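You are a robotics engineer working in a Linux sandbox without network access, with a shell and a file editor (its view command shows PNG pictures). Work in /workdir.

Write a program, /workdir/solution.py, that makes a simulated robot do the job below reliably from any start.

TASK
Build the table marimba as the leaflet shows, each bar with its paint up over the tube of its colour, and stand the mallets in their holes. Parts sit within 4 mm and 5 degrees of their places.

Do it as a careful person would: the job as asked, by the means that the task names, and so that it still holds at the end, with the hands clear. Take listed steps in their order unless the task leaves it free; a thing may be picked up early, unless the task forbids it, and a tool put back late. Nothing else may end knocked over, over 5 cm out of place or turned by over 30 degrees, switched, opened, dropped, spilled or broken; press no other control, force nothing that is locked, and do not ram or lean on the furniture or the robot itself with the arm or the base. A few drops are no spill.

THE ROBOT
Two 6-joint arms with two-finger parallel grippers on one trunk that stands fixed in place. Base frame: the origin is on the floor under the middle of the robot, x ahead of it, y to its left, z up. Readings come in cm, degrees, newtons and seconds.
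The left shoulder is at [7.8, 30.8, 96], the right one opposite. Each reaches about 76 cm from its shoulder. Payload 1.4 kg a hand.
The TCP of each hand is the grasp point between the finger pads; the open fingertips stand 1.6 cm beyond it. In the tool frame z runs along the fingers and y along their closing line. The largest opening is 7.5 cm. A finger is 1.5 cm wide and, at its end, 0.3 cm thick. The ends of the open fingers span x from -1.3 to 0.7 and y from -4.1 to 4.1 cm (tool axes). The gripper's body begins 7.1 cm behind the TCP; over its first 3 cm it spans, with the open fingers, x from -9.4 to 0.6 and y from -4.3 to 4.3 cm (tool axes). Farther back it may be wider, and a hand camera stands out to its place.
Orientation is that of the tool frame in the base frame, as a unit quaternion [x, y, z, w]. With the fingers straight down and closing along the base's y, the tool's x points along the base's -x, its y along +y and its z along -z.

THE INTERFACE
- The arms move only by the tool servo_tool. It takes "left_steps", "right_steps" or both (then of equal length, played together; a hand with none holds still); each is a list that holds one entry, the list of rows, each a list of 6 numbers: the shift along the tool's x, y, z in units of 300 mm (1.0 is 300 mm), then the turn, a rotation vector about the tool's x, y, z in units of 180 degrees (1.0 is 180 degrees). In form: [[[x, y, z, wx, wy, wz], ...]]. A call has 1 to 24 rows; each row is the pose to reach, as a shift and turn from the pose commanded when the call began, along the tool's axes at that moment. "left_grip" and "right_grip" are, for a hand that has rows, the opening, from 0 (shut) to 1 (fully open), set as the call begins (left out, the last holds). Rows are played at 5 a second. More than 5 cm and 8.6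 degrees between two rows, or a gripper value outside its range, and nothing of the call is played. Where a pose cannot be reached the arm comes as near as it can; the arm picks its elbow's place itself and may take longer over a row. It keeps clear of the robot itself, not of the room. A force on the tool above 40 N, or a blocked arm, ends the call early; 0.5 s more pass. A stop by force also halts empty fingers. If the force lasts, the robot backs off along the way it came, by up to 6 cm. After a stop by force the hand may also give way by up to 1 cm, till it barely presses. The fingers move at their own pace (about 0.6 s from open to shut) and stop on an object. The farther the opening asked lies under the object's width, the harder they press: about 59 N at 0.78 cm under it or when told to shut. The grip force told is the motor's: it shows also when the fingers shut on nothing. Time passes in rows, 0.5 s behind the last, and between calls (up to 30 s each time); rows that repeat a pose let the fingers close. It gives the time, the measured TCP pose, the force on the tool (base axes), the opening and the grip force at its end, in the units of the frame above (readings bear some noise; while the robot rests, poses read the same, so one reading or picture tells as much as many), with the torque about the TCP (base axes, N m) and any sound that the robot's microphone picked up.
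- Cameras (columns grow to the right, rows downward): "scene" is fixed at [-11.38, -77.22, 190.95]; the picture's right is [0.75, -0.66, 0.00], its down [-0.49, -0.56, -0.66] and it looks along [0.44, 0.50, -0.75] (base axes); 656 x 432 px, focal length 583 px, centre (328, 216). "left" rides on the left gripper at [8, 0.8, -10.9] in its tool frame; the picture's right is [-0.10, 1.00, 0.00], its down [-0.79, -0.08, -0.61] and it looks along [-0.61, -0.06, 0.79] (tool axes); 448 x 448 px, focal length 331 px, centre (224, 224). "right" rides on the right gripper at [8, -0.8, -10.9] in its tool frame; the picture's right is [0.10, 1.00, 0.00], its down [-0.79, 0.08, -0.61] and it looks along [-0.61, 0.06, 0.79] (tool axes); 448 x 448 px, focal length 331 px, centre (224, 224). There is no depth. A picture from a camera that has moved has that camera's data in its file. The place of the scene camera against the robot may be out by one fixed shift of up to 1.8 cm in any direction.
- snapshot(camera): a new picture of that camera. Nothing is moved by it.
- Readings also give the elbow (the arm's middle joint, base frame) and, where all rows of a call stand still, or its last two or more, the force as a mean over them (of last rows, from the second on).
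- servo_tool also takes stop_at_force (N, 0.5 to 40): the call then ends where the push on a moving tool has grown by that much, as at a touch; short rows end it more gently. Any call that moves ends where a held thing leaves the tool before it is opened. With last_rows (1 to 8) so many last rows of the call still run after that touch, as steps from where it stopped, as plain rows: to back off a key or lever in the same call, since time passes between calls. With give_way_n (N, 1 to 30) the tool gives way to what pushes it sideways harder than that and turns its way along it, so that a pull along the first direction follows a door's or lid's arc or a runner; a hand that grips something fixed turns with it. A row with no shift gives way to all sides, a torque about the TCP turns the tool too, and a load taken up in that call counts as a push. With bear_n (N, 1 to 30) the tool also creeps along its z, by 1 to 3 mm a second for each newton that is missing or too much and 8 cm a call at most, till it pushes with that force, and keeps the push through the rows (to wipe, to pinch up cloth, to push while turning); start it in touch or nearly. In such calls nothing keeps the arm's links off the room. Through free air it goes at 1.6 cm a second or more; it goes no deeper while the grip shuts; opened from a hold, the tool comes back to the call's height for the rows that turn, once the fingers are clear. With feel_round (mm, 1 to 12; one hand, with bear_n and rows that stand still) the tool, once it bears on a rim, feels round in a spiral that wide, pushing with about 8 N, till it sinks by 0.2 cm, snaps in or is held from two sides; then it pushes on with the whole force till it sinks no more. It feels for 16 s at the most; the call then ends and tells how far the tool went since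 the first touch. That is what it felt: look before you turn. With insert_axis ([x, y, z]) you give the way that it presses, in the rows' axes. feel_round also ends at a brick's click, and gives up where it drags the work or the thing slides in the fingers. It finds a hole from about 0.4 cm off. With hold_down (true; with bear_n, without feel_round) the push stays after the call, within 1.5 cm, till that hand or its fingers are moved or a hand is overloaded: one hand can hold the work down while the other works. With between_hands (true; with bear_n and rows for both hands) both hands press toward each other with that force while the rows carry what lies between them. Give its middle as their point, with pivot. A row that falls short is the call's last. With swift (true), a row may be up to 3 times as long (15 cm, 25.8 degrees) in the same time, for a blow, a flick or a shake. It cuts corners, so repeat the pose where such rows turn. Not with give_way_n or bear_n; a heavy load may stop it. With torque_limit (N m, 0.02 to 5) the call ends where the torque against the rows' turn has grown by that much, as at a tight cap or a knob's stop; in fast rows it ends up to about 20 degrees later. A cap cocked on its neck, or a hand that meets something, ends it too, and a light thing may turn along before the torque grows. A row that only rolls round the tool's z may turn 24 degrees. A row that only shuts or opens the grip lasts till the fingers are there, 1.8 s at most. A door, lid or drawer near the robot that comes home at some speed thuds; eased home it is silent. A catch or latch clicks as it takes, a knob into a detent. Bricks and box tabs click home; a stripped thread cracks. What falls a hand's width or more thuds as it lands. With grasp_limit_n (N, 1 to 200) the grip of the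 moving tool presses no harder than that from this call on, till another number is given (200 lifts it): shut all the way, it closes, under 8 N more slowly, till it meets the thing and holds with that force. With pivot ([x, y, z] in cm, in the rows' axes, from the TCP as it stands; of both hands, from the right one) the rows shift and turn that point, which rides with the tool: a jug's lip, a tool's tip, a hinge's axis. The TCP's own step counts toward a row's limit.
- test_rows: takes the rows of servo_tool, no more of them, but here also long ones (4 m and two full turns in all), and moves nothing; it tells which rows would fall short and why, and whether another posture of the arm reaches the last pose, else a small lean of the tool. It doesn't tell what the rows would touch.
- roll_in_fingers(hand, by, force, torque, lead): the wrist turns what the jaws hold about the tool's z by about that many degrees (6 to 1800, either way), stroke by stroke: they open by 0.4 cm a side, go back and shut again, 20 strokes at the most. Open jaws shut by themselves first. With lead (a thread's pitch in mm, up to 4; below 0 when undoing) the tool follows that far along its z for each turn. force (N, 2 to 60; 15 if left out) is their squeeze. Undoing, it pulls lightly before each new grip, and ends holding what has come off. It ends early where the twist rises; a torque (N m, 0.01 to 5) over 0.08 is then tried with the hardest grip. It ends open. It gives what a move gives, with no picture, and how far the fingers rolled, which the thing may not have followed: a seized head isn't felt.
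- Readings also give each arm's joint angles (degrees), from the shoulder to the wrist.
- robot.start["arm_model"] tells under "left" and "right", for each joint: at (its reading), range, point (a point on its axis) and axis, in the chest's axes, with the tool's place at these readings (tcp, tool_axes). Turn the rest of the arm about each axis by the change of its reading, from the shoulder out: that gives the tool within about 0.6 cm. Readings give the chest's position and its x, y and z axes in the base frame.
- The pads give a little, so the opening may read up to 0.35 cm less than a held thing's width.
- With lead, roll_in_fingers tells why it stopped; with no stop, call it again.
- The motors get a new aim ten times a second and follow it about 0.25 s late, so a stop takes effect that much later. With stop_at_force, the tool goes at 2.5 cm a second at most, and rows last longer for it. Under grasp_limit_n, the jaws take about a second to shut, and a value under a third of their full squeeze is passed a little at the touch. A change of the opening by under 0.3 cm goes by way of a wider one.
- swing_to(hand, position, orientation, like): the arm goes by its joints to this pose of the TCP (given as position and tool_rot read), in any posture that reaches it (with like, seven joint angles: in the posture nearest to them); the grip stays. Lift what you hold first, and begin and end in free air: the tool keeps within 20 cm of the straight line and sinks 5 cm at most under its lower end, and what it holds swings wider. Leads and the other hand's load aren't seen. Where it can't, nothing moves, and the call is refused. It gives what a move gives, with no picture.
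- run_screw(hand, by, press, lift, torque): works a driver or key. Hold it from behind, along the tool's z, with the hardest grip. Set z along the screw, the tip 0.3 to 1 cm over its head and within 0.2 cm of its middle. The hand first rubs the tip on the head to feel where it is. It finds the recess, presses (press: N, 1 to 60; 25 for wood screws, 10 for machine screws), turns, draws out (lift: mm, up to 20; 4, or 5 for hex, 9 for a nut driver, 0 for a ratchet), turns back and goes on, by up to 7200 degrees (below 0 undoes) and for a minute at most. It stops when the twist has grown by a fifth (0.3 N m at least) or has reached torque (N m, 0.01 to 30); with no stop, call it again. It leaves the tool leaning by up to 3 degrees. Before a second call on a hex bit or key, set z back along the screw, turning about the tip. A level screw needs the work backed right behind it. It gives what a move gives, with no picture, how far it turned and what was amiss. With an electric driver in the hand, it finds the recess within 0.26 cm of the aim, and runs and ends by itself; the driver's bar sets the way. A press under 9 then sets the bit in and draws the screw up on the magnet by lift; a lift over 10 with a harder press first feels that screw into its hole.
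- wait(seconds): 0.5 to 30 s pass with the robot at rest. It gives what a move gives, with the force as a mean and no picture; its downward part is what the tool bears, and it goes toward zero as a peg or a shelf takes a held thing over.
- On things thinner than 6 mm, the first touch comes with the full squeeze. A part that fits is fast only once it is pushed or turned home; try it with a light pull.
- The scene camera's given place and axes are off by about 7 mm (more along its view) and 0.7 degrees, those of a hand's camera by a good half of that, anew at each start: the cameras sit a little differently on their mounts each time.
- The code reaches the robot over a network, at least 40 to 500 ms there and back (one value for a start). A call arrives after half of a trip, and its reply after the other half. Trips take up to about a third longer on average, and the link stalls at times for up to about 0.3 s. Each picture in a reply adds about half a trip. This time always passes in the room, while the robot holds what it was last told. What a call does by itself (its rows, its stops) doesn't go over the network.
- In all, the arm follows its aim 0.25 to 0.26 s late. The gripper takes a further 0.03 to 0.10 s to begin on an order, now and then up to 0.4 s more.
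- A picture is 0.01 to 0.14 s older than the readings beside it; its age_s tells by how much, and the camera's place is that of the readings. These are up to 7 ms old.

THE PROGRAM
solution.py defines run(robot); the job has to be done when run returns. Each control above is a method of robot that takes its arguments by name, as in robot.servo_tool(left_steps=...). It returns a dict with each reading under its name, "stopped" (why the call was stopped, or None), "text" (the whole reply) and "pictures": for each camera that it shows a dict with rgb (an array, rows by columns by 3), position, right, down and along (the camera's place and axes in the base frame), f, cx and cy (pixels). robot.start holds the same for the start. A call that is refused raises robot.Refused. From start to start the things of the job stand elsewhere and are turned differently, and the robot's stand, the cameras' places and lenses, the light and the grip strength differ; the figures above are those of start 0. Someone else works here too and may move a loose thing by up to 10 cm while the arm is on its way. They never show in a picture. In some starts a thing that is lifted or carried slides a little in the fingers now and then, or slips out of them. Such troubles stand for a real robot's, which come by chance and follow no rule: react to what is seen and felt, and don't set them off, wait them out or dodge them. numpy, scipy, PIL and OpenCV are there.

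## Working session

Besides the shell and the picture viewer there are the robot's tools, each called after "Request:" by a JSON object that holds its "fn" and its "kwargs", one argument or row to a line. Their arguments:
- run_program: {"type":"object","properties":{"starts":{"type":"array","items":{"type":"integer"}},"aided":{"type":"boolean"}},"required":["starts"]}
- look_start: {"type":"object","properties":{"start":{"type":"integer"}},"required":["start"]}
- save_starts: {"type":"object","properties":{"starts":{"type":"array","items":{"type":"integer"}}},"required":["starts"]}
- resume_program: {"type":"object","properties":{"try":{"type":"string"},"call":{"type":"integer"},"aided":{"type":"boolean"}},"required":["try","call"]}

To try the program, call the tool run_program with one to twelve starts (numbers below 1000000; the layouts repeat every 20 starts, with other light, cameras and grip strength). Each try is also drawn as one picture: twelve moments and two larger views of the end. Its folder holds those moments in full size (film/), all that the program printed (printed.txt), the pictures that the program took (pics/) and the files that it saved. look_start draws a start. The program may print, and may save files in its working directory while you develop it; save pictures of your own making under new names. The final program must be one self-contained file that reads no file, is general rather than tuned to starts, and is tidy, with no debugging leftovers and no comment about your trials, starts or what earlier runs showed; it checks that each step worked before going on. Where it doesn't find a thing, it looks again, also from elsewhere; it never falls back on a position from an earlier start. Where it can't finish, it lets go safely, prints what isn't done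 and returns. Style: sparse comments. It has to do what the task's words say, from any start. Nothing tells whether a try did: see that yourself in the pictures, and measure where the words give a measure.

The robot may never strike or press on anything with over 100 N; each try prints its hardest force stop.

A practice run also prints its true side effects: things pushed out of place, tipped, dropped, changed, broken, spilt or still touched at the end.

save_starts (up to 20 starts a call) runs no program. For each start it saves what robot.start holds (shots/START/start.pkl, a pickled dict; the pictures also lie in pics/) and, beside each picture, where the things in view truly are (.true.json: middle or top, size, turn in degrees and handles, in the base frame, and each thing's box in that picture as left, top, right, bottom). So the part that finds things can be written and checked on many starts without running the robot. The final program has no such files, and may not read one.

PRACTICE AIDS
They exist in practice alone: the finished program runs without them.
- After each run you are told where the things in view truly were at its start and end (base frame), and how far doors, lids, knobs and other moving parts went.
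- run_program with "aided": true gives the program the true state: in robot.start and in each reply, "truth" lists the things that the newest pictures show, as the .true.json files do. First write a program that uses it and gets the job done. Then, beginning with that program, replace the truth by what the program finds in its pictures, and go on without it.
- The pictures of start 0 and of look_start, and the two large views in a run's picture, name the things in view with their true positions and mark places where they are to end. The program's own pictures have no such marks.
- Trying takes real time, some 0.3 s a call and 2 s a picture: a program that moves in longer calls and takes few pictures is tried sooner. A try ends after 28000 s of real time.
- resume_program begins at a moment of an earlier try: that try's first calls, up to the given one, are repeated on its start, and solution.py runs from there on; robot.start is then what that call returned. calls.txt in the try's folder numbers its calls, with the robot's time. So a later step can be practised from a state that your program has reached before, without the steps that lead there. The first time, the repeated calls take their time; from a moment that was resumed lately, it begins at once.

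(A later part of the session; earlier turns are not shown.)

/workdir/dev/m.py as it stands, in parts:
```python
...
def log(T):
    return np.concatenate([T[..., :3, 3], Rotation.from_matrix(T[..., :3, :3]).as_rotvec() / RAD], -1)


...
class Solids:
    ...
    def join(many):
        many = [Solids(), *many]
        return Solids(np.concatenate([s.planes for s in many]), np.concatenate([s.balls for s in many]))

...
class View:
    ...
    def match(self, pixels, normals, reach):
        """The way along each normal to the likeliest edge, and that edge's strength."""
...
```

Request:
{"fn": "run_program", "kwargs": {
  "starts": [0,13,14,9]
}}

```text
start 0: the program ran to its end; ended at 1570 s after 1068 calls; force stops 0; side effects: none; picture: runs/020_start0/film.png
truly, at the start (base frame, cm): marimba frame middle [63.3, -0.7, 80.5], turned -99.0 degrees; pin rail middle [44.7, -1.2, 76.2], turned -94.0 degrees; marimba mallet middle [38.4, 13.9, 76.6], turned -3.0 degrees; pin rail middle [49.2, -1.0, 76.2], turned -90.0 degrees; marimba mallet middle [37.8, -10.4, 76.6], turned -5.0 degrees; red-rimmed bamboo tube middle [45.0, 32.7, 78.2], turned -89.0 degrees; red-tipped marimba bar middle [64.4, 35.8, 74.9], turned 2.0 degrees; orange-rimmed bamboo tube middle [44.0, 25.2, 77.8], turned -90.0 degrees; orange-tipped marimba bar middle [72.7, -38.0, 74.9], turned 9.0 degrees; yellow-rimmed bamboo tube middle [44.0, -38.4, 77.4], turned -90.0 degrees; yellow-tipped marimba bar middle [50.6, 35.3, 74.9], turned 1.0 degrees; green-rimmed bamboo tube middle [42.5, 48.1, 77.2], turned -69.0 degrees; green-tipped marimba bar middle [72.1, 34.0, 74.9], turned -10.0 degrees; teal-rimmed bamboo tube middle [38.6, -26.9, 76.9], turned -80.0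 degrees; teal-tipped marimba bar middle [50.4, -34.3, 74.9], turned 3.0 degrees; blue-rimmed bamboo tube middle [39.2, 30.8, 76.6], turned -90.0 degrees
truly, at the end (base frame, cm): marimba frame middle [63.3, -0.7, 80.5], turned -99.0 degrees; pin rail middle [67.7, -1.4, 87.4], turned -102.0 degrees; marimba mallet middle [66.6, 19.0, 90.9], turned -175.0 degrees; pin rail middle [58.8, 0.0, 87.4], turned -97.0 degrees; marimba mallet middle [60.0, -20.4, 90.9], turned 26.0 degrees; red-rimmed bamboo tube middle [65.8, 14.5, 81.3], turned -139.0 degrees; red-tipped marimba bar middle [65.7, 14.6, 88.0], turned -100.0 degrees; orange-rimmed bamboo tube middle [65.0, 10.2, 81.7], turned -107.0 degrees; orange-tipped marimba bar middle [65.0, 10.3, 88.0], turned -99.0 degrees; yellow-tipped marimba bar middle [64.3, 5.9, 88.0], turned -100.0 degrees; green-tipped marimba bar middle [63.5, 1.6, 88.0], turned -100.0 degrees; teal-tipped marimba bar middle [62.9, -2.9, 88.0], turned 81.0 degrees; blue-tipped marimba bar middle [62.1, -7.1, 88.0], turned 81.0 degrees; purple-tipped marimba bar middle [61.5, -11.5, 88.0], turned -99.0 degrees; white-rimmed bamboo tube middle [60.8, -15.9, 83.2], turned -73.0 degrees; white-tipped marimba bar middle [60.6, -16.0, 88.0], turned 81.0 degrees
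The marimba is built.

start 13: the program ran to its end; ended at 295 s after 192 calls; force stops 0; side effects: none; picture: runs/020_start13/film.png
truly, at the start (base frame, cm): marimba frame middle [65.1, -1.1, 80.5], turned -73.0 degrees; pin rail middle [44.9, -1.2, 76.2], turned -89.0 degrees; marimba mallet middle [38.5, 16.8, 76.6], turned 1.0 degrees; pin rail middle [49.2, -1.0, 76.2], turned -90.0 degrees; marimba mallet middle [37.9, -13.5, 76.6], turned 2.0 degrees; red-rimmed bamboo tube middle [45.2, 39.6, 78.2], turned -91.0 degrees; red-tipped marimba bar middle [63.6, 34.8, 74.9], turned 2.0 degrees; orange-rimmed bamboo tube middle [44.7, 26.9, 77.8], turned -87.0 degrees; orange-tipped marimba bar middle [70.5, -35.1, 74.9], turned -4.0 degrees; yellow-rimmed bamboo tube middle [44.0, -38.4, 77.4], turned -90.0 degrees; yellow-tipped marimba bar middle [51.2, 35.0, 74.9], turned -1.0 degrees; green-rimmed bamboo tube middle [40.3, 47.4, 77.2], turned -81.0 degrees; green-tipped marimba bar middle [78.8, 32.1, 74.9], turned 12.0 degrees; teal-rimmed bamboo tube middle [39.7, -26.5, 76.9], turned -88.0 degrees; teal-tipped marimba bar middle [50.5, -38.9, 74.9], turned -1.0 degrees; blue-rimmed bamboo tube middle [44.8, 33.0, 76.6], turned -114.0 degrees
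truly, at the end (base frame, cm): marimba frame middle [63.9, -1.6, 80.5], turned -76.0 degrees; pin rail middle [44.9, -1.2, 76.2], turned -89.0 degrees; marimba mallet middle [38.5, 16.8, 76.6], turned 1.0 degrees; pin rail middle [49.2, -1.0, 76.2], turned -90.0 degrees; marimba mallet middle [37.9, -13.5, 76.6], turned 2.0 degrees; red-rimmed bamboo tube middle [60.2, 13.4, 81.3], turned -121.0 degrees; red-tipped marimba bar middle [63.7, 34.8, 74.9], turned 2.0 degrees; orange-rimmed bamboo tube middle [61.4, 9.1, 81.7], turned -120.0 degrees; orange-tipped marimba bar middle [70.5, -35.1, 74.9], turned -4.0 degrees; yellow-rimmed bamboo tube middle [44.0, -38.4, 77.4], turned -90.0 degrees; yellow-tipped marimba bar middle [51.2, 35.0, 74.9], turned -1.0 degrees; green-rimmed bamboo tube middle [58.0, 39.3, 77.0], turned -93.0 degrees; green-tipped marimba bar middle [78.8, 32.1, 74.9], turned 12.0 degrees; teal-rimmed bamboo tube middle [39.7, -26.5, 76.9], turned -88.0 degrees; teal-tipped marimba bar middle [50.5, -38.9, 74.9], turned -1.0 degrees; blue-rimmed bamboo tube middle [44.8, 33.0, 76.6], turned -114.0 degrees
Stopped: the green tube is nowhere to be seen
Not in place: yellow tube, green tube, teal tube, blue tube, purple tube, white tube, rail, rail, rail, rail, red bar, orange bar, yellow bar, green bar, teal bar, blue bar, purple bar, white bar, mallet, mallet, mallet, mallet

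start 14: the program ran to its end; ended at 1784 s after 949 calls; force stops 0; side effects: none; picture: runs/020_start14/film.png
truly, at the start (base frame, cm): marimba frame middle [66.0, -1.8, 80.5], turned -104.0 degrees; pin rail middle [43.5, 0.3, 76.2], turned -89.0 degrees; marimba mallet middle [37.6, 15.7, 76.6], turned 1.0 degrees; pin rail middle [50.1, 1.7, 76.2], turned -91.0 degrees; marimba mallet middle [37.1, -5.6, 76.6], turned 4.0 degrees; red-rimmed bamboo tube middle [44.0, 36.4, 78.2], turned -90.0 degrees; red-tipped marimba bar middle [65.0, 36.5, 74.9], turned 0.0 degrees; orange-rimmed bamboo tube middle [44.3, 25.3, 77.8], turned -90.0 degrees; orange-tipped marimba bar middle [73.6, -35.9, 74.9], turned -12.0 degrees; yellow-rimmed bamboo tube middle [44.0, -38.4, 77.4], turned -90.0 degrees; yellow-tipped marimba bar middle [50.8, 36.4, 74.9], turned 5.0 degrees; green-rimmed bamboo tube middle [41.7, 47.0, 77.2], turned -105.0 degrees; green-tipped marimba bar middle [77.4, 36.3, 74.9], turned 5.0 degrees; teal-rimmed bamboo tube middle [40.8, -25.4, 76.9], turned -75.0 degrees; teal-tipped marimba bar middle [49.8, -33.9, 74.9], turned 1.0 degrees; blue-rimmed bamboo tube middle [38.4, 34.3, 76.6], turned -96.0 degrees
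truly, at the end (base frame, cm): marimba frame middle [63.0, -0.7, 80.5], turned -95.0 degrees; pin rail middle [67.4, -1.1, 87.4], turned -98.0 degrees; marimba mallet middle [64.8, 19.2, 90.9], turned 150.0 degrees; pin rail middle [58.5, -0.3, 87.4], turned -92.0 degrees; marimba mallet middle [61.3, -20.6, 90.9], turned 21.0 degrees; red-rimmed bamboo tube middle [64.4, 14.7, 81.3], turned -117.0 degrees; red-tipped marimba bar middle [64.4, 14.7, 88.0], turned -95.0 degrees; orange-rimmed bamboo tube middle [64.0, 10.2, 81.7], turned -146.0 degrees; orange-tipped marimba bar middle [64.0, 10.3, 88.0], turned 85.0 degrees; yellow-tipped marimba bar middle [63.6, 5.9, 88.0], turned -96.0 degrees; green-tipped marimba bar middle [63.3, 1.6, 88.0], turned -95.0 degrees; teal-tipped marimba bar middle [62.9, -2.9, 88.0], turned 85.0 degrees; blue-tipped marimba bar middle [62.4, -7.2, 88.0], turned -95.0 degrees; purple-tipped marimba bar middle [62.1, -11.8, 88.0], turned 85.0 degrees; white-rimmed bamboo tube middle [61.6, -16.0, 83.2], turned -62.0 degrees; white-tipped marimba bar middle [61.7, -16.2, 88.0], turned -95.0 degrees
The marimba is built.

start 9: the program ran to its end; ended at 1161 s after 757 calls; force stops 0; side effects: none; picture: runs/020_start9/film.png
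truly, at the start (base frame, cm): marimba frame middle [63.4, 0.3, 80.5], turned -93.0 degrees; pin rail middle [44.4, -0.5, 76.2], turned -88.0 degrees; marimba mallet middle [38.1, 16.0, 76.6], turned 4.0 degrees; pin rail middle [51.2, -2.5, 76.2], turned -91.0 degrees; marimba mallet middle [37.2, -17.6, 76.6], turned 0.0 degrees; red-rimmed bamboo tube middle [44.8, 40.2, 78.2], turned -94.0 degrees; red-tipped marimba bar middle [63.1, 37.0, 74.9], turned -1.0 degrees; orange-rimmed bamboo tube middle [44.2, 24.8, 77.8], turned -100.0 degrees; orange-tipped marimba bar middle [77.5, -32.2, 74.9], turned 27.0 degrees; yellow-rimmed bamboo tube middle [44.1, -38.3, 77.4], turned -93.0 degrees; yellow-tipped marimba bar middle [51.3, 35.9, 74.9], turned 5.0 degrees; green-rimmed bamboo tube middle [43.2, 48.7, 77.2], turned -76.0 degrees; green-tipped marimba bar middle [71.1, 33.2, 74.9], turned -2.0 degrees; teal-rimmed bamboo tube middle [45.7, -27.1, 76.9], turned -93.0 degrees; teal-tipped marimba bar middle [50.2, -38.9, 74.9], turned -1.0 degrees; blue-rimmed bamboo tube middle [37.7, 32.1, 76.6], turned -69.0 degrees
truly, at the end (base frame, cm): marimba frame middle [63.3, 0.3, 80.5], turned -93.0 degrees; pin rail middle [67.8, 0.0, 87.4], turned -96.0 degrees; marimba mallet middle [64.6, 20.2, 90.9], turned -178.0 degrees; pin rail middle [58.8, 0.6, 87.4], turned -91.0 degrees; marimba mallet middle [62.2, -19.7, 90.9], turned 22.0 degrees; red-rimmed bamboo tube middle [64.3, 15.6, 81.3], turned -123.0 degrees; red-tipped marimba bar middle [64.2, 15.8, 88.0], turned -93.0 degrees; orange-rimmed bamboo tube middle [64.0, 11.3, 81.7], turned -146.0 degrees; orange-tipped marimba bar middle [63.9, 11.3, 88.0], turned -93.0 degrees; yellow-rimmed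 bamboo tube middle [63.7, 6.9, 82.1], turned -45.0 degrees; yellow-tipped marimba bar middle [63.6, 6.8, 88.0], turned -94.0 degrees; green-tipped marimba bar middle [63.4, 2.6, 88.0], turned 86.0 degrees; teal-tipped marimba bar middle [63.1, -1.9, 88.0], turned 87.0 degrees; blue-tipped marimba bar middle [62.9, -6.4, 88.0], turned 87.0 degrees; purple-tipped marimba bar middle [62.6, -10.8, 88.0], turned 86.0 degrees; white-rimmed bamboo tube middle [62.5, -15.1, 83.2], turned -87.0 degrees
The marimba is built.
```

```bash
cd /workdir/dev; cat > sm.py <<'E'
import sys,glob,re
for d in sorted(glob.glob(f'/workdir/runs/{sys.argv[1]}*')):
    o=[]
    for l in open(d+'/log.txt'):
        m=re.match(r'\[(\d+) t=\d+\] +(\S+) ?(.*)',l)
        if not m:
            if 'Error' in l: o.append(l.strip())
            continue
        c,k,r=m.groups()
        if k in ('FIT_IN','SET_DOWN','DRAG'): o.append({'FIT_IN':'+','SET_DOWN':'>','DRAG':'~'}[k]+r[:3])
        elif k=='hover' and r.startswith('1.0'): o[-1]+="'"
        elif k=='WIGGLE': o[-1]+='w'
        elif k=='RELOOK': o[-1]+='r'
        elif k=='TROUBLE': o.append(f'!{c}({r.split("[")[0].strip()})')
        elif k=='>>' and 'stops so far' not in r: o.append(f'>>{c}({r[:60]})')
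    print(d.split('/')[-1],' '.join(o))
E
python sm.py 020
```

```text
020_start0 +ora' +gre'w +red' +yel'w +whi' +pur' +tea' +blu'w'w +rai' !268(the right arm cannot reach that far) +rai'w +rai'w +yel' >pur ~red +red' >whi ~blu >blu ~ora >ora !505(no free way for the right arm) >ora !525(no free way for the right arm) >ora !545(no free way for the right arm) >ora +ora' ~gre +gre'w' +whi'w +blu' +tea' >pur +pur' +mal' +mal'w'w'w'w'w'w'w'w !891(the mallet does not go in) +mal'w'w'w'w'w'w'w'w !997(the mallet does not go in) +mal'w'w'w'w
020_start13 +red'w +ora'w +gre >>117(heard: thud) >>117(stopped in row 15 (left hand): the held thing left the tool;) !117(an arm was stopped on its way) !191(the green tube is nowhere to be seen)
020_start14 +red' +gre' +ora'w' +yel' +whi'w'w +pur'w +tea'w +blu' +rai'w +rai'w +yel' >pur ~red +red >>416(stopped in row 10 (left hand): the held thing left the tool;) !416(an arm was stopped on its way) +red'w'w >whi ~blu !483(the blue bar is not in sight) >blu ~ora >ora +ora'w'w ~gre +gre'w +whi'w' +blu' +tea' >pur +pur' +mal'w'w'w'w'w'w'w'w !858(the mallet does not go in) +mal'w +mal'w'w'w
020_start9 +red'w +gre' +ora' +yel' +whi' +pur'w +tea' +blu !190(the blue tube has moved) +blu'w +rai'w +rai'w +yel'w >pur ~red +red' ~gre +gre' >whi ~ora ~ora ~ora ~ora ~ora ~ora ~blu >blu ~ora ~ora >ora +ora' +whi' +blu' +tea' >pur +pur' +mal'w +mal'w
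```

```bash
cd /workdir/dev; ls; wc -l src/*.py; mkdir -p bak/src_020 && cp src/*.py bak/src_020/; cat src/a_geo.py src/b_shapes.py
```

```text
an7.py
an9.py
arm1.py
ba.py
bak
base0.py
base1.py
build.py
cal.py
e1.py
e2.py
e3.py
e_.py
ed.py
f1.txt
f2.txt
fake.py
fit0.py
grid.py
hooks.py
kin.py
lay.py
lg.sh
m.py
mod0.py
mont.py
mv.py
off.py
par.json
pv.py
r1.py
r2.py
r3.py
r4.py
r5.py
r6.py
res.sh
show.py
sm.py
src
t1.py
t2.py
t3.py
t4.py
t5.py
t6.py
t7.py
t_c.py
t_fing.py
t_fing2.py
t_geo.py
t_p.py
t_q.py
t_s.py
t_w.py
t_z.py
v1.py
vis0.py
x1.py
x2.py
x3.py
x4.py
x5.py
x6.py
x_dr.py
x_now.py
x_res.py
zoom.py
  132 src/a_geo.py
  224 src/b_shapes.py
  161 src/c_view.py
  115 src/d_belief.py
   96 src/e_arm.py
  149 src/f_world.py
  198 src/g_motion.py
  263 src/h_hands.py
  240 src/i_job.py
 1578 total
"""Builds the table marimba in the leaflet's order: tubes, rails, bars, mallets.

Lengths are in cm and angles in degrees. Poses are 4 x 4 matrices, or stacks of them.
"""
import itertools
from collections import namedtuple

import cv2
import numpy as np
from scipy.spatial import ConvexHull
from scipy.spatial.transform import Rotation

X, Y, Z = 0, 1, 2
RAD = np.pi / 180
RANDOM = np.random.default_rng(1)


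# ---------------------------------------------------------------- poses

def shift(x=0.0, y=0.0, z=0.0):
    p = np.stack(np.broadcast_arrays(x, y, z), -1)
    T = np.zeros(p.shape[:-1] + (4, 4)) + np.eye(4)
    T[..., :3, 3] = p
    return T


def turn(axis, degrees):
    a, i, j = np.radians(degrees), (axis + 1) % 3, (axis + 2) % 3
    T = np.zeros(np.shape(a) + (4, 4)) + np.eye(4)
    T[..., i, i] = T[..., j, j] = np.cos(a)
    T[..., j, i], T[..., i, j] = np.sin(a), -np.sin(a)
    return T


def pose(rotation, position):
    T = shift(*np.moveaxis(np.asarray(position, float), -1, 0))
    T[..., :3, :3] = rotation.as_matrix()
    return T


def inv(T):
    return np.linalg.inv(T)


def place(T, points):
    return np.asarray(points, float) @ np.swapaxes(T[..., :3, :3], -1, -2) + (T[..., None, :3, 3] if T.ndim > 2 else T[:3, 3])


def exp(twist):
    return pose(Rotation.from_rotvec(twist[..., 3:] * RAD), twist[..., :3])


def log(T):
    return np.concatenate([T[..., :3, 3], Rotation.from_matrix(T[..., :3, :3]).as_rotvec() / RAD], -1)


def adjoint(T):
    R = T[:3, :3]
    return np.block([[R, np.cross(T[:3, 3], R.T).T * RAD], [np.zeros((3, 3)), R]])


def norm(v):
    return np.linalg.norm(v, axis=-1)


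def unit(v):
    return v / np.maximum(norm(v), 1e-9)[..., None]


def yaw_of(T):
    return np.arctan2(T[..., Y, X], T[..., X, X]) / RAD


def lean_of(T):
    return np.arccos(np.clip(T[..., Z, Z], -1, 1)) / RAD


def between(A, B, steps):
    """Poses on the straight way from A to B, at the fractions in steps."""
    return A @ exp(np.outer(steps, log(inv(A) @ B)))


def grid(*axes):
    return [a.ravel() for a in np.meshgrid(*axes, indexing='ij')]


DOWN = turn(Y, 180)


def reaching(heading, tilt):
    """Tool attitude with level jaws, the fingers leaning from straight down toward the heading."""
    return turn(Z, heading) @ turn(Y, -np.asarray(tilt, float)) @ DOWN


# ---------------------------------------------------------------- arm kinematics

UPPER, FORE, WRIST = 26.4, 25.22, 7.4
TOOL = DOWN @ shift(4.4, 0, 16.63)
JOINT_AXES = (Z, Y, Y, Y, X, Z)
JOINT_LOW = np.array([-100, -40, 0, -74, -88, -118])
JOINT_HIGH = np.array([100, 118, 160, 101, 88, 118])
LINKS = (np.eye(4), shift(x=2), shift(z=UPPER), shift(z=FORE), DOWN @ shift(z=-WRIST), np.eye(4))


def joint_frames(base, q):
    frames, T = [], base
    for k, axis in enumerate(JOINT_AXES):
        T = T @ LINKS[k] @ turn(axis, q[..., k])
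        frames.append(T)
    return frames + [T @ TOOL]


def forward(base, q):
    return joint_frames(base, q)[-1]


def inverse(base, T):
    """Joint angles for a tool pose, and the room left to the nearest limit (below 0: out of reach)."""
    W = inv(base) @ T @ inv(TOOL)
    yaw = np.arctan2(W[..., Y, 3], W[..., X, 3]) / RAD
    W = turn(Z, -yaw) @ W
    swing = -np.arcsin(np.clip(W[..., Y, Z], -1, 1)) / RAD
    pitch = np.arctan2(-W[..., X, Z], -W[..., Z, Z]) % (2 * np.pi)
    roll = np.arctan2(W[..., Y, X], W[..., Y, Y]) / RAD
    out, up = W[..., X, 3] - 2 - WRIST * np.sin(pitch), W[..., Z, 3] - WRIST * np.cos(pitch)
    span = np.hypot(out, up)
    bend = np.arccos(np.clip((span ** 2 - UPPER ** 2 - FORE ** 2) / (2 * UPPER * FORE), -1, 1))
    lift = np.arctan2(out, up) - np.arctan2(FORE * np.sin(bend), UPPER + FORE * np.cos(bend))
    q = np.stack([yaw, lift / RAD, bend / RAD, (pitch - lift - bend) / RAD, swing, roll], -1)
    return q, np.minimum(np.minimum(q - JOINT_LOW, JOINT_HIGH - q)[..., [0, 1, 3, 4, 5]].min(-1),
                         np.minimum(5 * (UPPER + FORE - span), JOINT_HIGH[2] - q[..., 2]))


# ---------------------------------------------------------------- shapes

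PAINTS = ('red', 'orange', 'yellow', 'green', 'teal', 'blue', 'purple', 'white')
SLOT_Y = (3.5 - np.arange(8)) * 4.4
FEET, SHELF_TOP, BOARD_TOP, BOARD_Y, DOWEL_TOP = 0.2, 9.49, 11.18, 20.0, 12.45
DOWEL_X = {1: 5.48, -1: 3.46}
TUBE_HEIGHT = (7.8, 6.95, 6.22, 5.86, 5.21, 4.67, 4.16, 3.92)
COLLAR, COLLAR_RADIUS = 1.4, 1.95
RAIL_TOP, FELT_TOP, PIN_TOP, END_PIN, RAIL_HOLE = 1.6, 1.88, 3.9, 15.42, 20.03
BAR_LENGTH = 19 - 0.8 * np.arange(8)
BAR_WIDTH, BAR_TOP = 3.53, 1.16
MALLET_HALF, MALLET_HEAD, MALLET_LEVEL, MALLET_DEPTH = 9.4, 8.1, 2.3, 3.95
FACES = 14


def ring(radius, z, count, x=0.0, y=0.0):
    a = np.arange(count) * 2 * np.pi / count
    return np.c_[x + radius * np.cos(a), y + radius * np.sin(a), np.full(count, z)]


def corners(x0, x1, y0, y1, z):
    return np.array([[x0, y0, z], [x1, y0, z], [x1, y1, z], [x0, y1, z]], float)


class Solids:
    """Convex bodies, each as its planes and a ball round it."""

    def __init__(self, planes=(), balls=()):
        self.planes, self.balls = np.reshape(planes, (-1, FACES, 4)), np.reshape(balls, (-1, 4))

    @staticmethod
    def hull(points):
        planes = np.unique(ConvexHull(points).equations.round(5), axis=0)
        assert len(planes) <= FACES
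        middle = (points.min(0) + points.max(0)) / 2
        return Solids(np.resize(planes, (FACES, 4)), [*middle, norm(points - middle).max()])

    @staticmethod
    def join(many):
        many = [Solids(), *many]
        return Solids(np.concatenate([s.planes for s in many]), np.concatenate([s.balls for s in many]))

    def moved(self, T, grow=0.0):
        return Solids(self.planes @ inv(T) - [0, 0, 0, grow], np.c_[place(T, self.balls[:, :3]), self.balls[:, 3] + grow])

    def hide(self, points):
        """Which points are hidden from an eye at the origin."""
        centre, radius = self.balls[:, :3], self.balls[:, 3]
        along = unit(points) @ centre.T
        i, k = np.nonzero(((centre ** 2).sum(1) - along ** 2 < radius ** 2) & (along - radius < norm(points)[:, None]))
        rate = (self.planes[k, :, :3] @ points[i, :, None])[..., 0]
        t = -(self.planes[k, :, 3] + 0.03) / np.where(abs(rate) < 1e-9, 1e-9, rate)
        hit = np.where(rate < 0, t, 0).max(1, initial=0) < np.where(rate >= 0, t, 1).min(1, initial=1)
        return np.bincount(i[hit], minlength=len(points)) > 0

    def distance(self, points, radii, most=3.0):
        """The least gap between the bodies and each set of balls in a stack."""
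        flat = points.reshape(-1, 3)
        radii = np.broadcast_to(radii, points.shape[:-1]).ravel()
        gap = np.full(len(flat), most)
        low, high = flat.min(0), flat.max(0)
        for planes, ball in zip(self.planes, self.balls):
            if norm(ball[:3] - np.clip(ball[:3], low, high)) < ball[3] + radii.max() + most:
                i = np.nonzero(((flat - ball[:3]) ** 2).sum(1) < (ball[3] + radii + most) ** 2)[0]
                gap[i] = np.minimum(gap[i], (planes[:, :3] @ flat[i].T + planes[:, 3:]).max(0) - radii[i])
        return gap.reshape(points.shape[:-1]).min(-1)


class Shape:
    """What a thing shows (edges, round outlines, coloured spots), the room that it fills, and its holes or tip (probes)."""

    def __init__(self):
        self.edges, self.rods, self.balls, self.probes = np.zeros((0, 2, 3)), [], [], []
        self.spots, self.colours = np.zeros((0, 3)), np.zeros(0, str)
        self.solids, self.fences, self.skin = Solids(), Solids(), np.zeros((0, 3))

    def path(self, points, closed=True, step=0.25):
        points = np.asarray(points, float)
        for a, b in list(zip(points, np.roll(points, -1, 0)))[:None if closed else -1]:
            n = max(1, round(norm(b - a) / step))
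            middles = a + np.outer((np.arange(n) + 0.5) / n, b - a)
            self.edges = np.r_[self.edges, np.stack([middles, np.tile((b - a) / n, (n, 1))], 1)]

    def circle(self, radius, z, count=32, x=0.0, y=0.0):
        self.path(ring(radius / np.cos(np.pi / count), z, count, x, y), step=9)

    def fill(self, points, opaque=True):
        if opaque:
            self.solids = Solids.join([self.solids, Solids.hull(points)])
        self.fences = Solids.join([self.fences, Solids.hull(points)])
        self.skin = np.r_[self.skin, points]

    def prism(self, base, height, step=0.25):
        top = base + [0, 0, height]
        self.fill(np.r_[base, top])
        self.path(base, step=step)
        self.path(top, step=step)
        for a, b in zip(base, top):
            self.path([a, b], False)

    def rod(self, radius, z0, z1, x=0.0, y=0.0, opaque=None):
        count = max(3, round((z1 - z0) / 0.3))
        self.rods += [(x, y, z0 + (z1 - z0) * (k + 0.5) / count, radius, (z1 - z0) / count) for k in range(count)]
        if opaque is not None:
            self.fill(np.r_[ring(radius, z0, 12, x, y), ring(radius, z1, 12, x, y)], opaque)

    def paint(self, colour, points):
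        self.spots, self.colours = np.r_[self.spots, points], np.r_[self.colours, [colour] * len(points)]

    def outline(self, eye):
        """Edge points and the step along the edge at each, as seen from the eye."""
        found = [self.edges]
        if self.rods:
            rods = np.array(self.rods)
            to_eye = (eye - rods[:, :3]) * [1, 1, 0]
            c = np.minimum(rods[:, 3] / norm(to_eye), 1)[:, None]
            for side in (1, -1):
                out = c * unit(to_eye) + side * np.sqrt(1 - c * c) * np.cross([0, 0, 1], unit(to_eye))
                found.append(np.stack([rods[:, :3] + rods[:, 3:4] * out, rods[:, 4:] * [0, 0, side]], 1))
        for centre, radius in self.balls:
            c, to_eye = radius / norm(eye - centre), unit(eye - centre)
            u = unit(np.cross(to_eye, [0.3, 0.5, 0.8]))
            out = ring(radius * np.sqrt(max(1 - c * c, 0)), 0, 32) @ [u, np.cross(to_eye, u), to_eye]
            found.append(np.stack([centre + c * radius * to_eye + out, np.cross(to_eye, out) * np.pi / 16], 1))
        return np.moveaxis(np.concatenate(found), 1, 0)


def frame_shape():
    s = Shape()
    for side, half in ((1, 7.6), (-1, 5.63)):
        s.prism(corners(-half, half, side * 19, side * 21, FEET), BOARD_TOP - FEET, 0.35)
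        s.circle(0.55, BOARD_TOP, 16, 0, side * BOARD_Y)
        for x in (DOWEL_X[side], -DOWEL_X[side]):
            s.rod(0.3, BOARD_TOP, DOWEL_TOP - 0.3, x, side * BOARD_Y)
            s.fill(np.r_[ring(0.35, BOARD_TOP, 4, x, side * BOARD_Y), ring(0.35, DOWEL_TOP, 4, x, side * BOARD_Y)], False)
        s.paint('wood', [[-half, side * BOARD_Y, z] for z in (2, 5, 8, 10)])
    s.prism(corners(-2.8, 2.8, -19, 19, SHELF_TOP - 0.96), 0.96, 0.5)
    s.prism(corners(-4.96, 4.96, -19, 19, FEET), 1.35, 0.6)
    front = np.array([[1, 0, 0, 0], [-0.05, 1, 0, 0], [0, 0, 1, 0], [-6.36, 0, 0, 1]]).T
    s.prism(place(front, corners(0, 0.95, -19, 19, 7.39)), 3.06, 0.5)
    for k, y in enumerate(SLOT_Y):
        s.circle(1.725 - 0.048 * k, SHELF_TOP, 32, 0, y)
        diamond = np.array([[0, 1.58, 0], [0, 0, 1.03], [0, -1.58, 0], [0, 0, -1.03]])
        s.path(place(front, diamond + [0, y, 8.79]), step=0.35)
        s.paint(PAINTS[k], place(front, diamond * 0.35 + [0, y, 8.79]))
        s.paint('wood', [[-3.5, y, FEET + 1.35]])
    return s


def tube_shape(k):
    s, top = Shape(), TUBE_HEIGHT[k]
    for radius, z in ((COLLAR_RADIUS, top), (1.375 - 0.05 * k, top), (COLLAR_RADIUS, top - COLLAR), (1.57 - 0.05 * k, 0)):
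        s.circle(radius, z)
    s.probes.append([0, 0, 0])
    s.rod(COLLAR_RADIUS, top - COLLAR, top, opaque=True)
    s.rod(1.69 - 0.05 * k, 0.2, top - COLLAR, opaque=True)
    s.paint(PAINTS[k], np.r_[ring(1.65 - 0.025 * k, top, 10), ring(COLLAR_RADIUS, top - 0.6, 10)])
    s.paint('bamboo', np.r_[ring(1.69 - 0.05 * k, (top - COLLAR) / 2, 6), ring(1.69 - 0.05 * k, 0.7, 6), [[0, 0, top]]])
    return s


def rail_shape(sides=(1, -1)):
    s, reach = Shape(), np.array([-(-1 in sides), 1 in sides])
    s.prism(corners(-0.7, 0.7, *21.3 * reach, 0), RAIL_TOP, 0.4)
    s.prism(corners(-0.5, 0.5, *18 * reach, RAIL_TOP), FELT_TOP - RAIL_TOP, 0.5)
    for side in sides:
        s.circle(0.33, RAIL_TOP, 12, 0, side * RAIL_HOLE)
        s.paint('wood', [[x, side * y, RAIL_TOP] for x in (-0.45, 0.45) for y in (18.6, 19.3, 20.8)])
        s.probes.append([0, side * RAIL_HOLE, 0])
        for y in side * SLOT_Y[:4] * END_PIN / SLOT_Y[0]:
            s.rod(0.15, FELT_TOP, PIN_TOP - 0.2, 0, y)
            s.fill(np.r_[ring(0.2, FELT_TOP, 4, 0, y), ring(0.2, PIN_TOP, 4, 0, y)], False)
            s.paint('felt', [[0, y - 1.4, FELT_TOP], [0, y + 1.4, FELT_TOP]])
    return s


def bar_shape(k):
    s, half, w = Shape(), BAR_LENGTH[k] / 2, BAR_WIDTH / 2
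    s.prism(corners(-half, half, -w, w, 0), BAR_TOP)
    for side in (1, -1):
        s.path([[side * (half - 2.4), -w, BAR_TOP], [side * (half - 2.4), w, BAR_TOP]], False)
        s.circle(0.28, BAR_TOP, 10, side * 0.556 * half)
        s.probes.append([side * 0.556 * half, 0, 0])
        s.paint(PAINTS[k], corners(side * (half - 1.8), side * (half - 0.6), -1.1, 1.1, BAR_TOP))
        s.paint('rosewood', corners(side * (half - 3.1), side * 1.5, -1.1, 1.1, BAR_TOP))
    return s


def mallet_shape():
    s = Shape()
    s.rod(0.5, 0.4 - MALLET_HALF, MALLET_HEAD - 1.2, opaque=True)
    s.probes.append([0, 0, -MALLET_HALF])
    s.balls = [(np.array([0, 0, MALLET_HEAD]), 1.25), (np.array([0, 0, 0.5 - MALLET_HALF]), 0.5)]
    s.fill(np.r_[ring(1.2, MALLET_HEAD, 6), [[0, 0, MALLET_HEAD - 1.2], [0, 0, MALLET_HEAD + 1.2]]])
    s.paint('rubber', np.r_[ring(1.2, MALLET_HEAD, 8), ring(0.85, MALLET_HEAD + 0.85, 6), ring(0.85, MALLET_HEAD - 0.85, 6)])
    s.paint('beech', np.concatenate([ring(0.5, z, 4) for z in (-8.5, -7, -3, 0, 3, 6.3)]))
    return s


def rest_shape():
    s = Shape()
    s.prism(corners(-6.9, 6.9, -1.6, 1.6, 0), 0.4)
    for x, y in itertools.product((-5.5, 5.5), (-1.05, 1.05)):
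        s.prism(corners(x - 0.5, x + 0.5, y - 0.5, y + 0.5, 0.4), 2.2)
    s.paint('beech', np.r_[corners(-5.5, 5.5, -1.05, 1.05, 2.6), corners(-3, 3, -1.2, 1.2, 0.4)])
    return s


FINGER = np.array([[0.84, 2.27, -5.5], [0.57, 0.75, -1.15], [0.55, 0.27, 1.6], [0.47, 0.02, 1.6], [-0.55, 0.02, 1.6],
                   [-1.68, 0.01, 0.37], [-3.1, 0.1, -1.33], [-6.1, 0.09, -3.83],
                   [0.6, 0.2, -5.5], [-7.5, 0.1, -5.5], [-7.5, 2.2, -5.5], [-0.55, 0.25, 1.6]])


def finger_shape(opening):
    s = Shape()
    for side in (1, -1):
        f = (FINGER + [0, opening / 2, 0]) * [1, side, 1]
        s.fill(f[[1, 2, 3, 4, 5, 6, 8, 11]])
        s.fill(f[[0, 1, 6, 7, 8, 9, 10]])
        s.path(f[:8], False, 0.12)
    s.fill(np.r_[corners(-9.4, 0.9, -4.6, 4.6, -5.6), corners(-9.4, 0.9, -4.6, 4.6, -13)])
    return s
```

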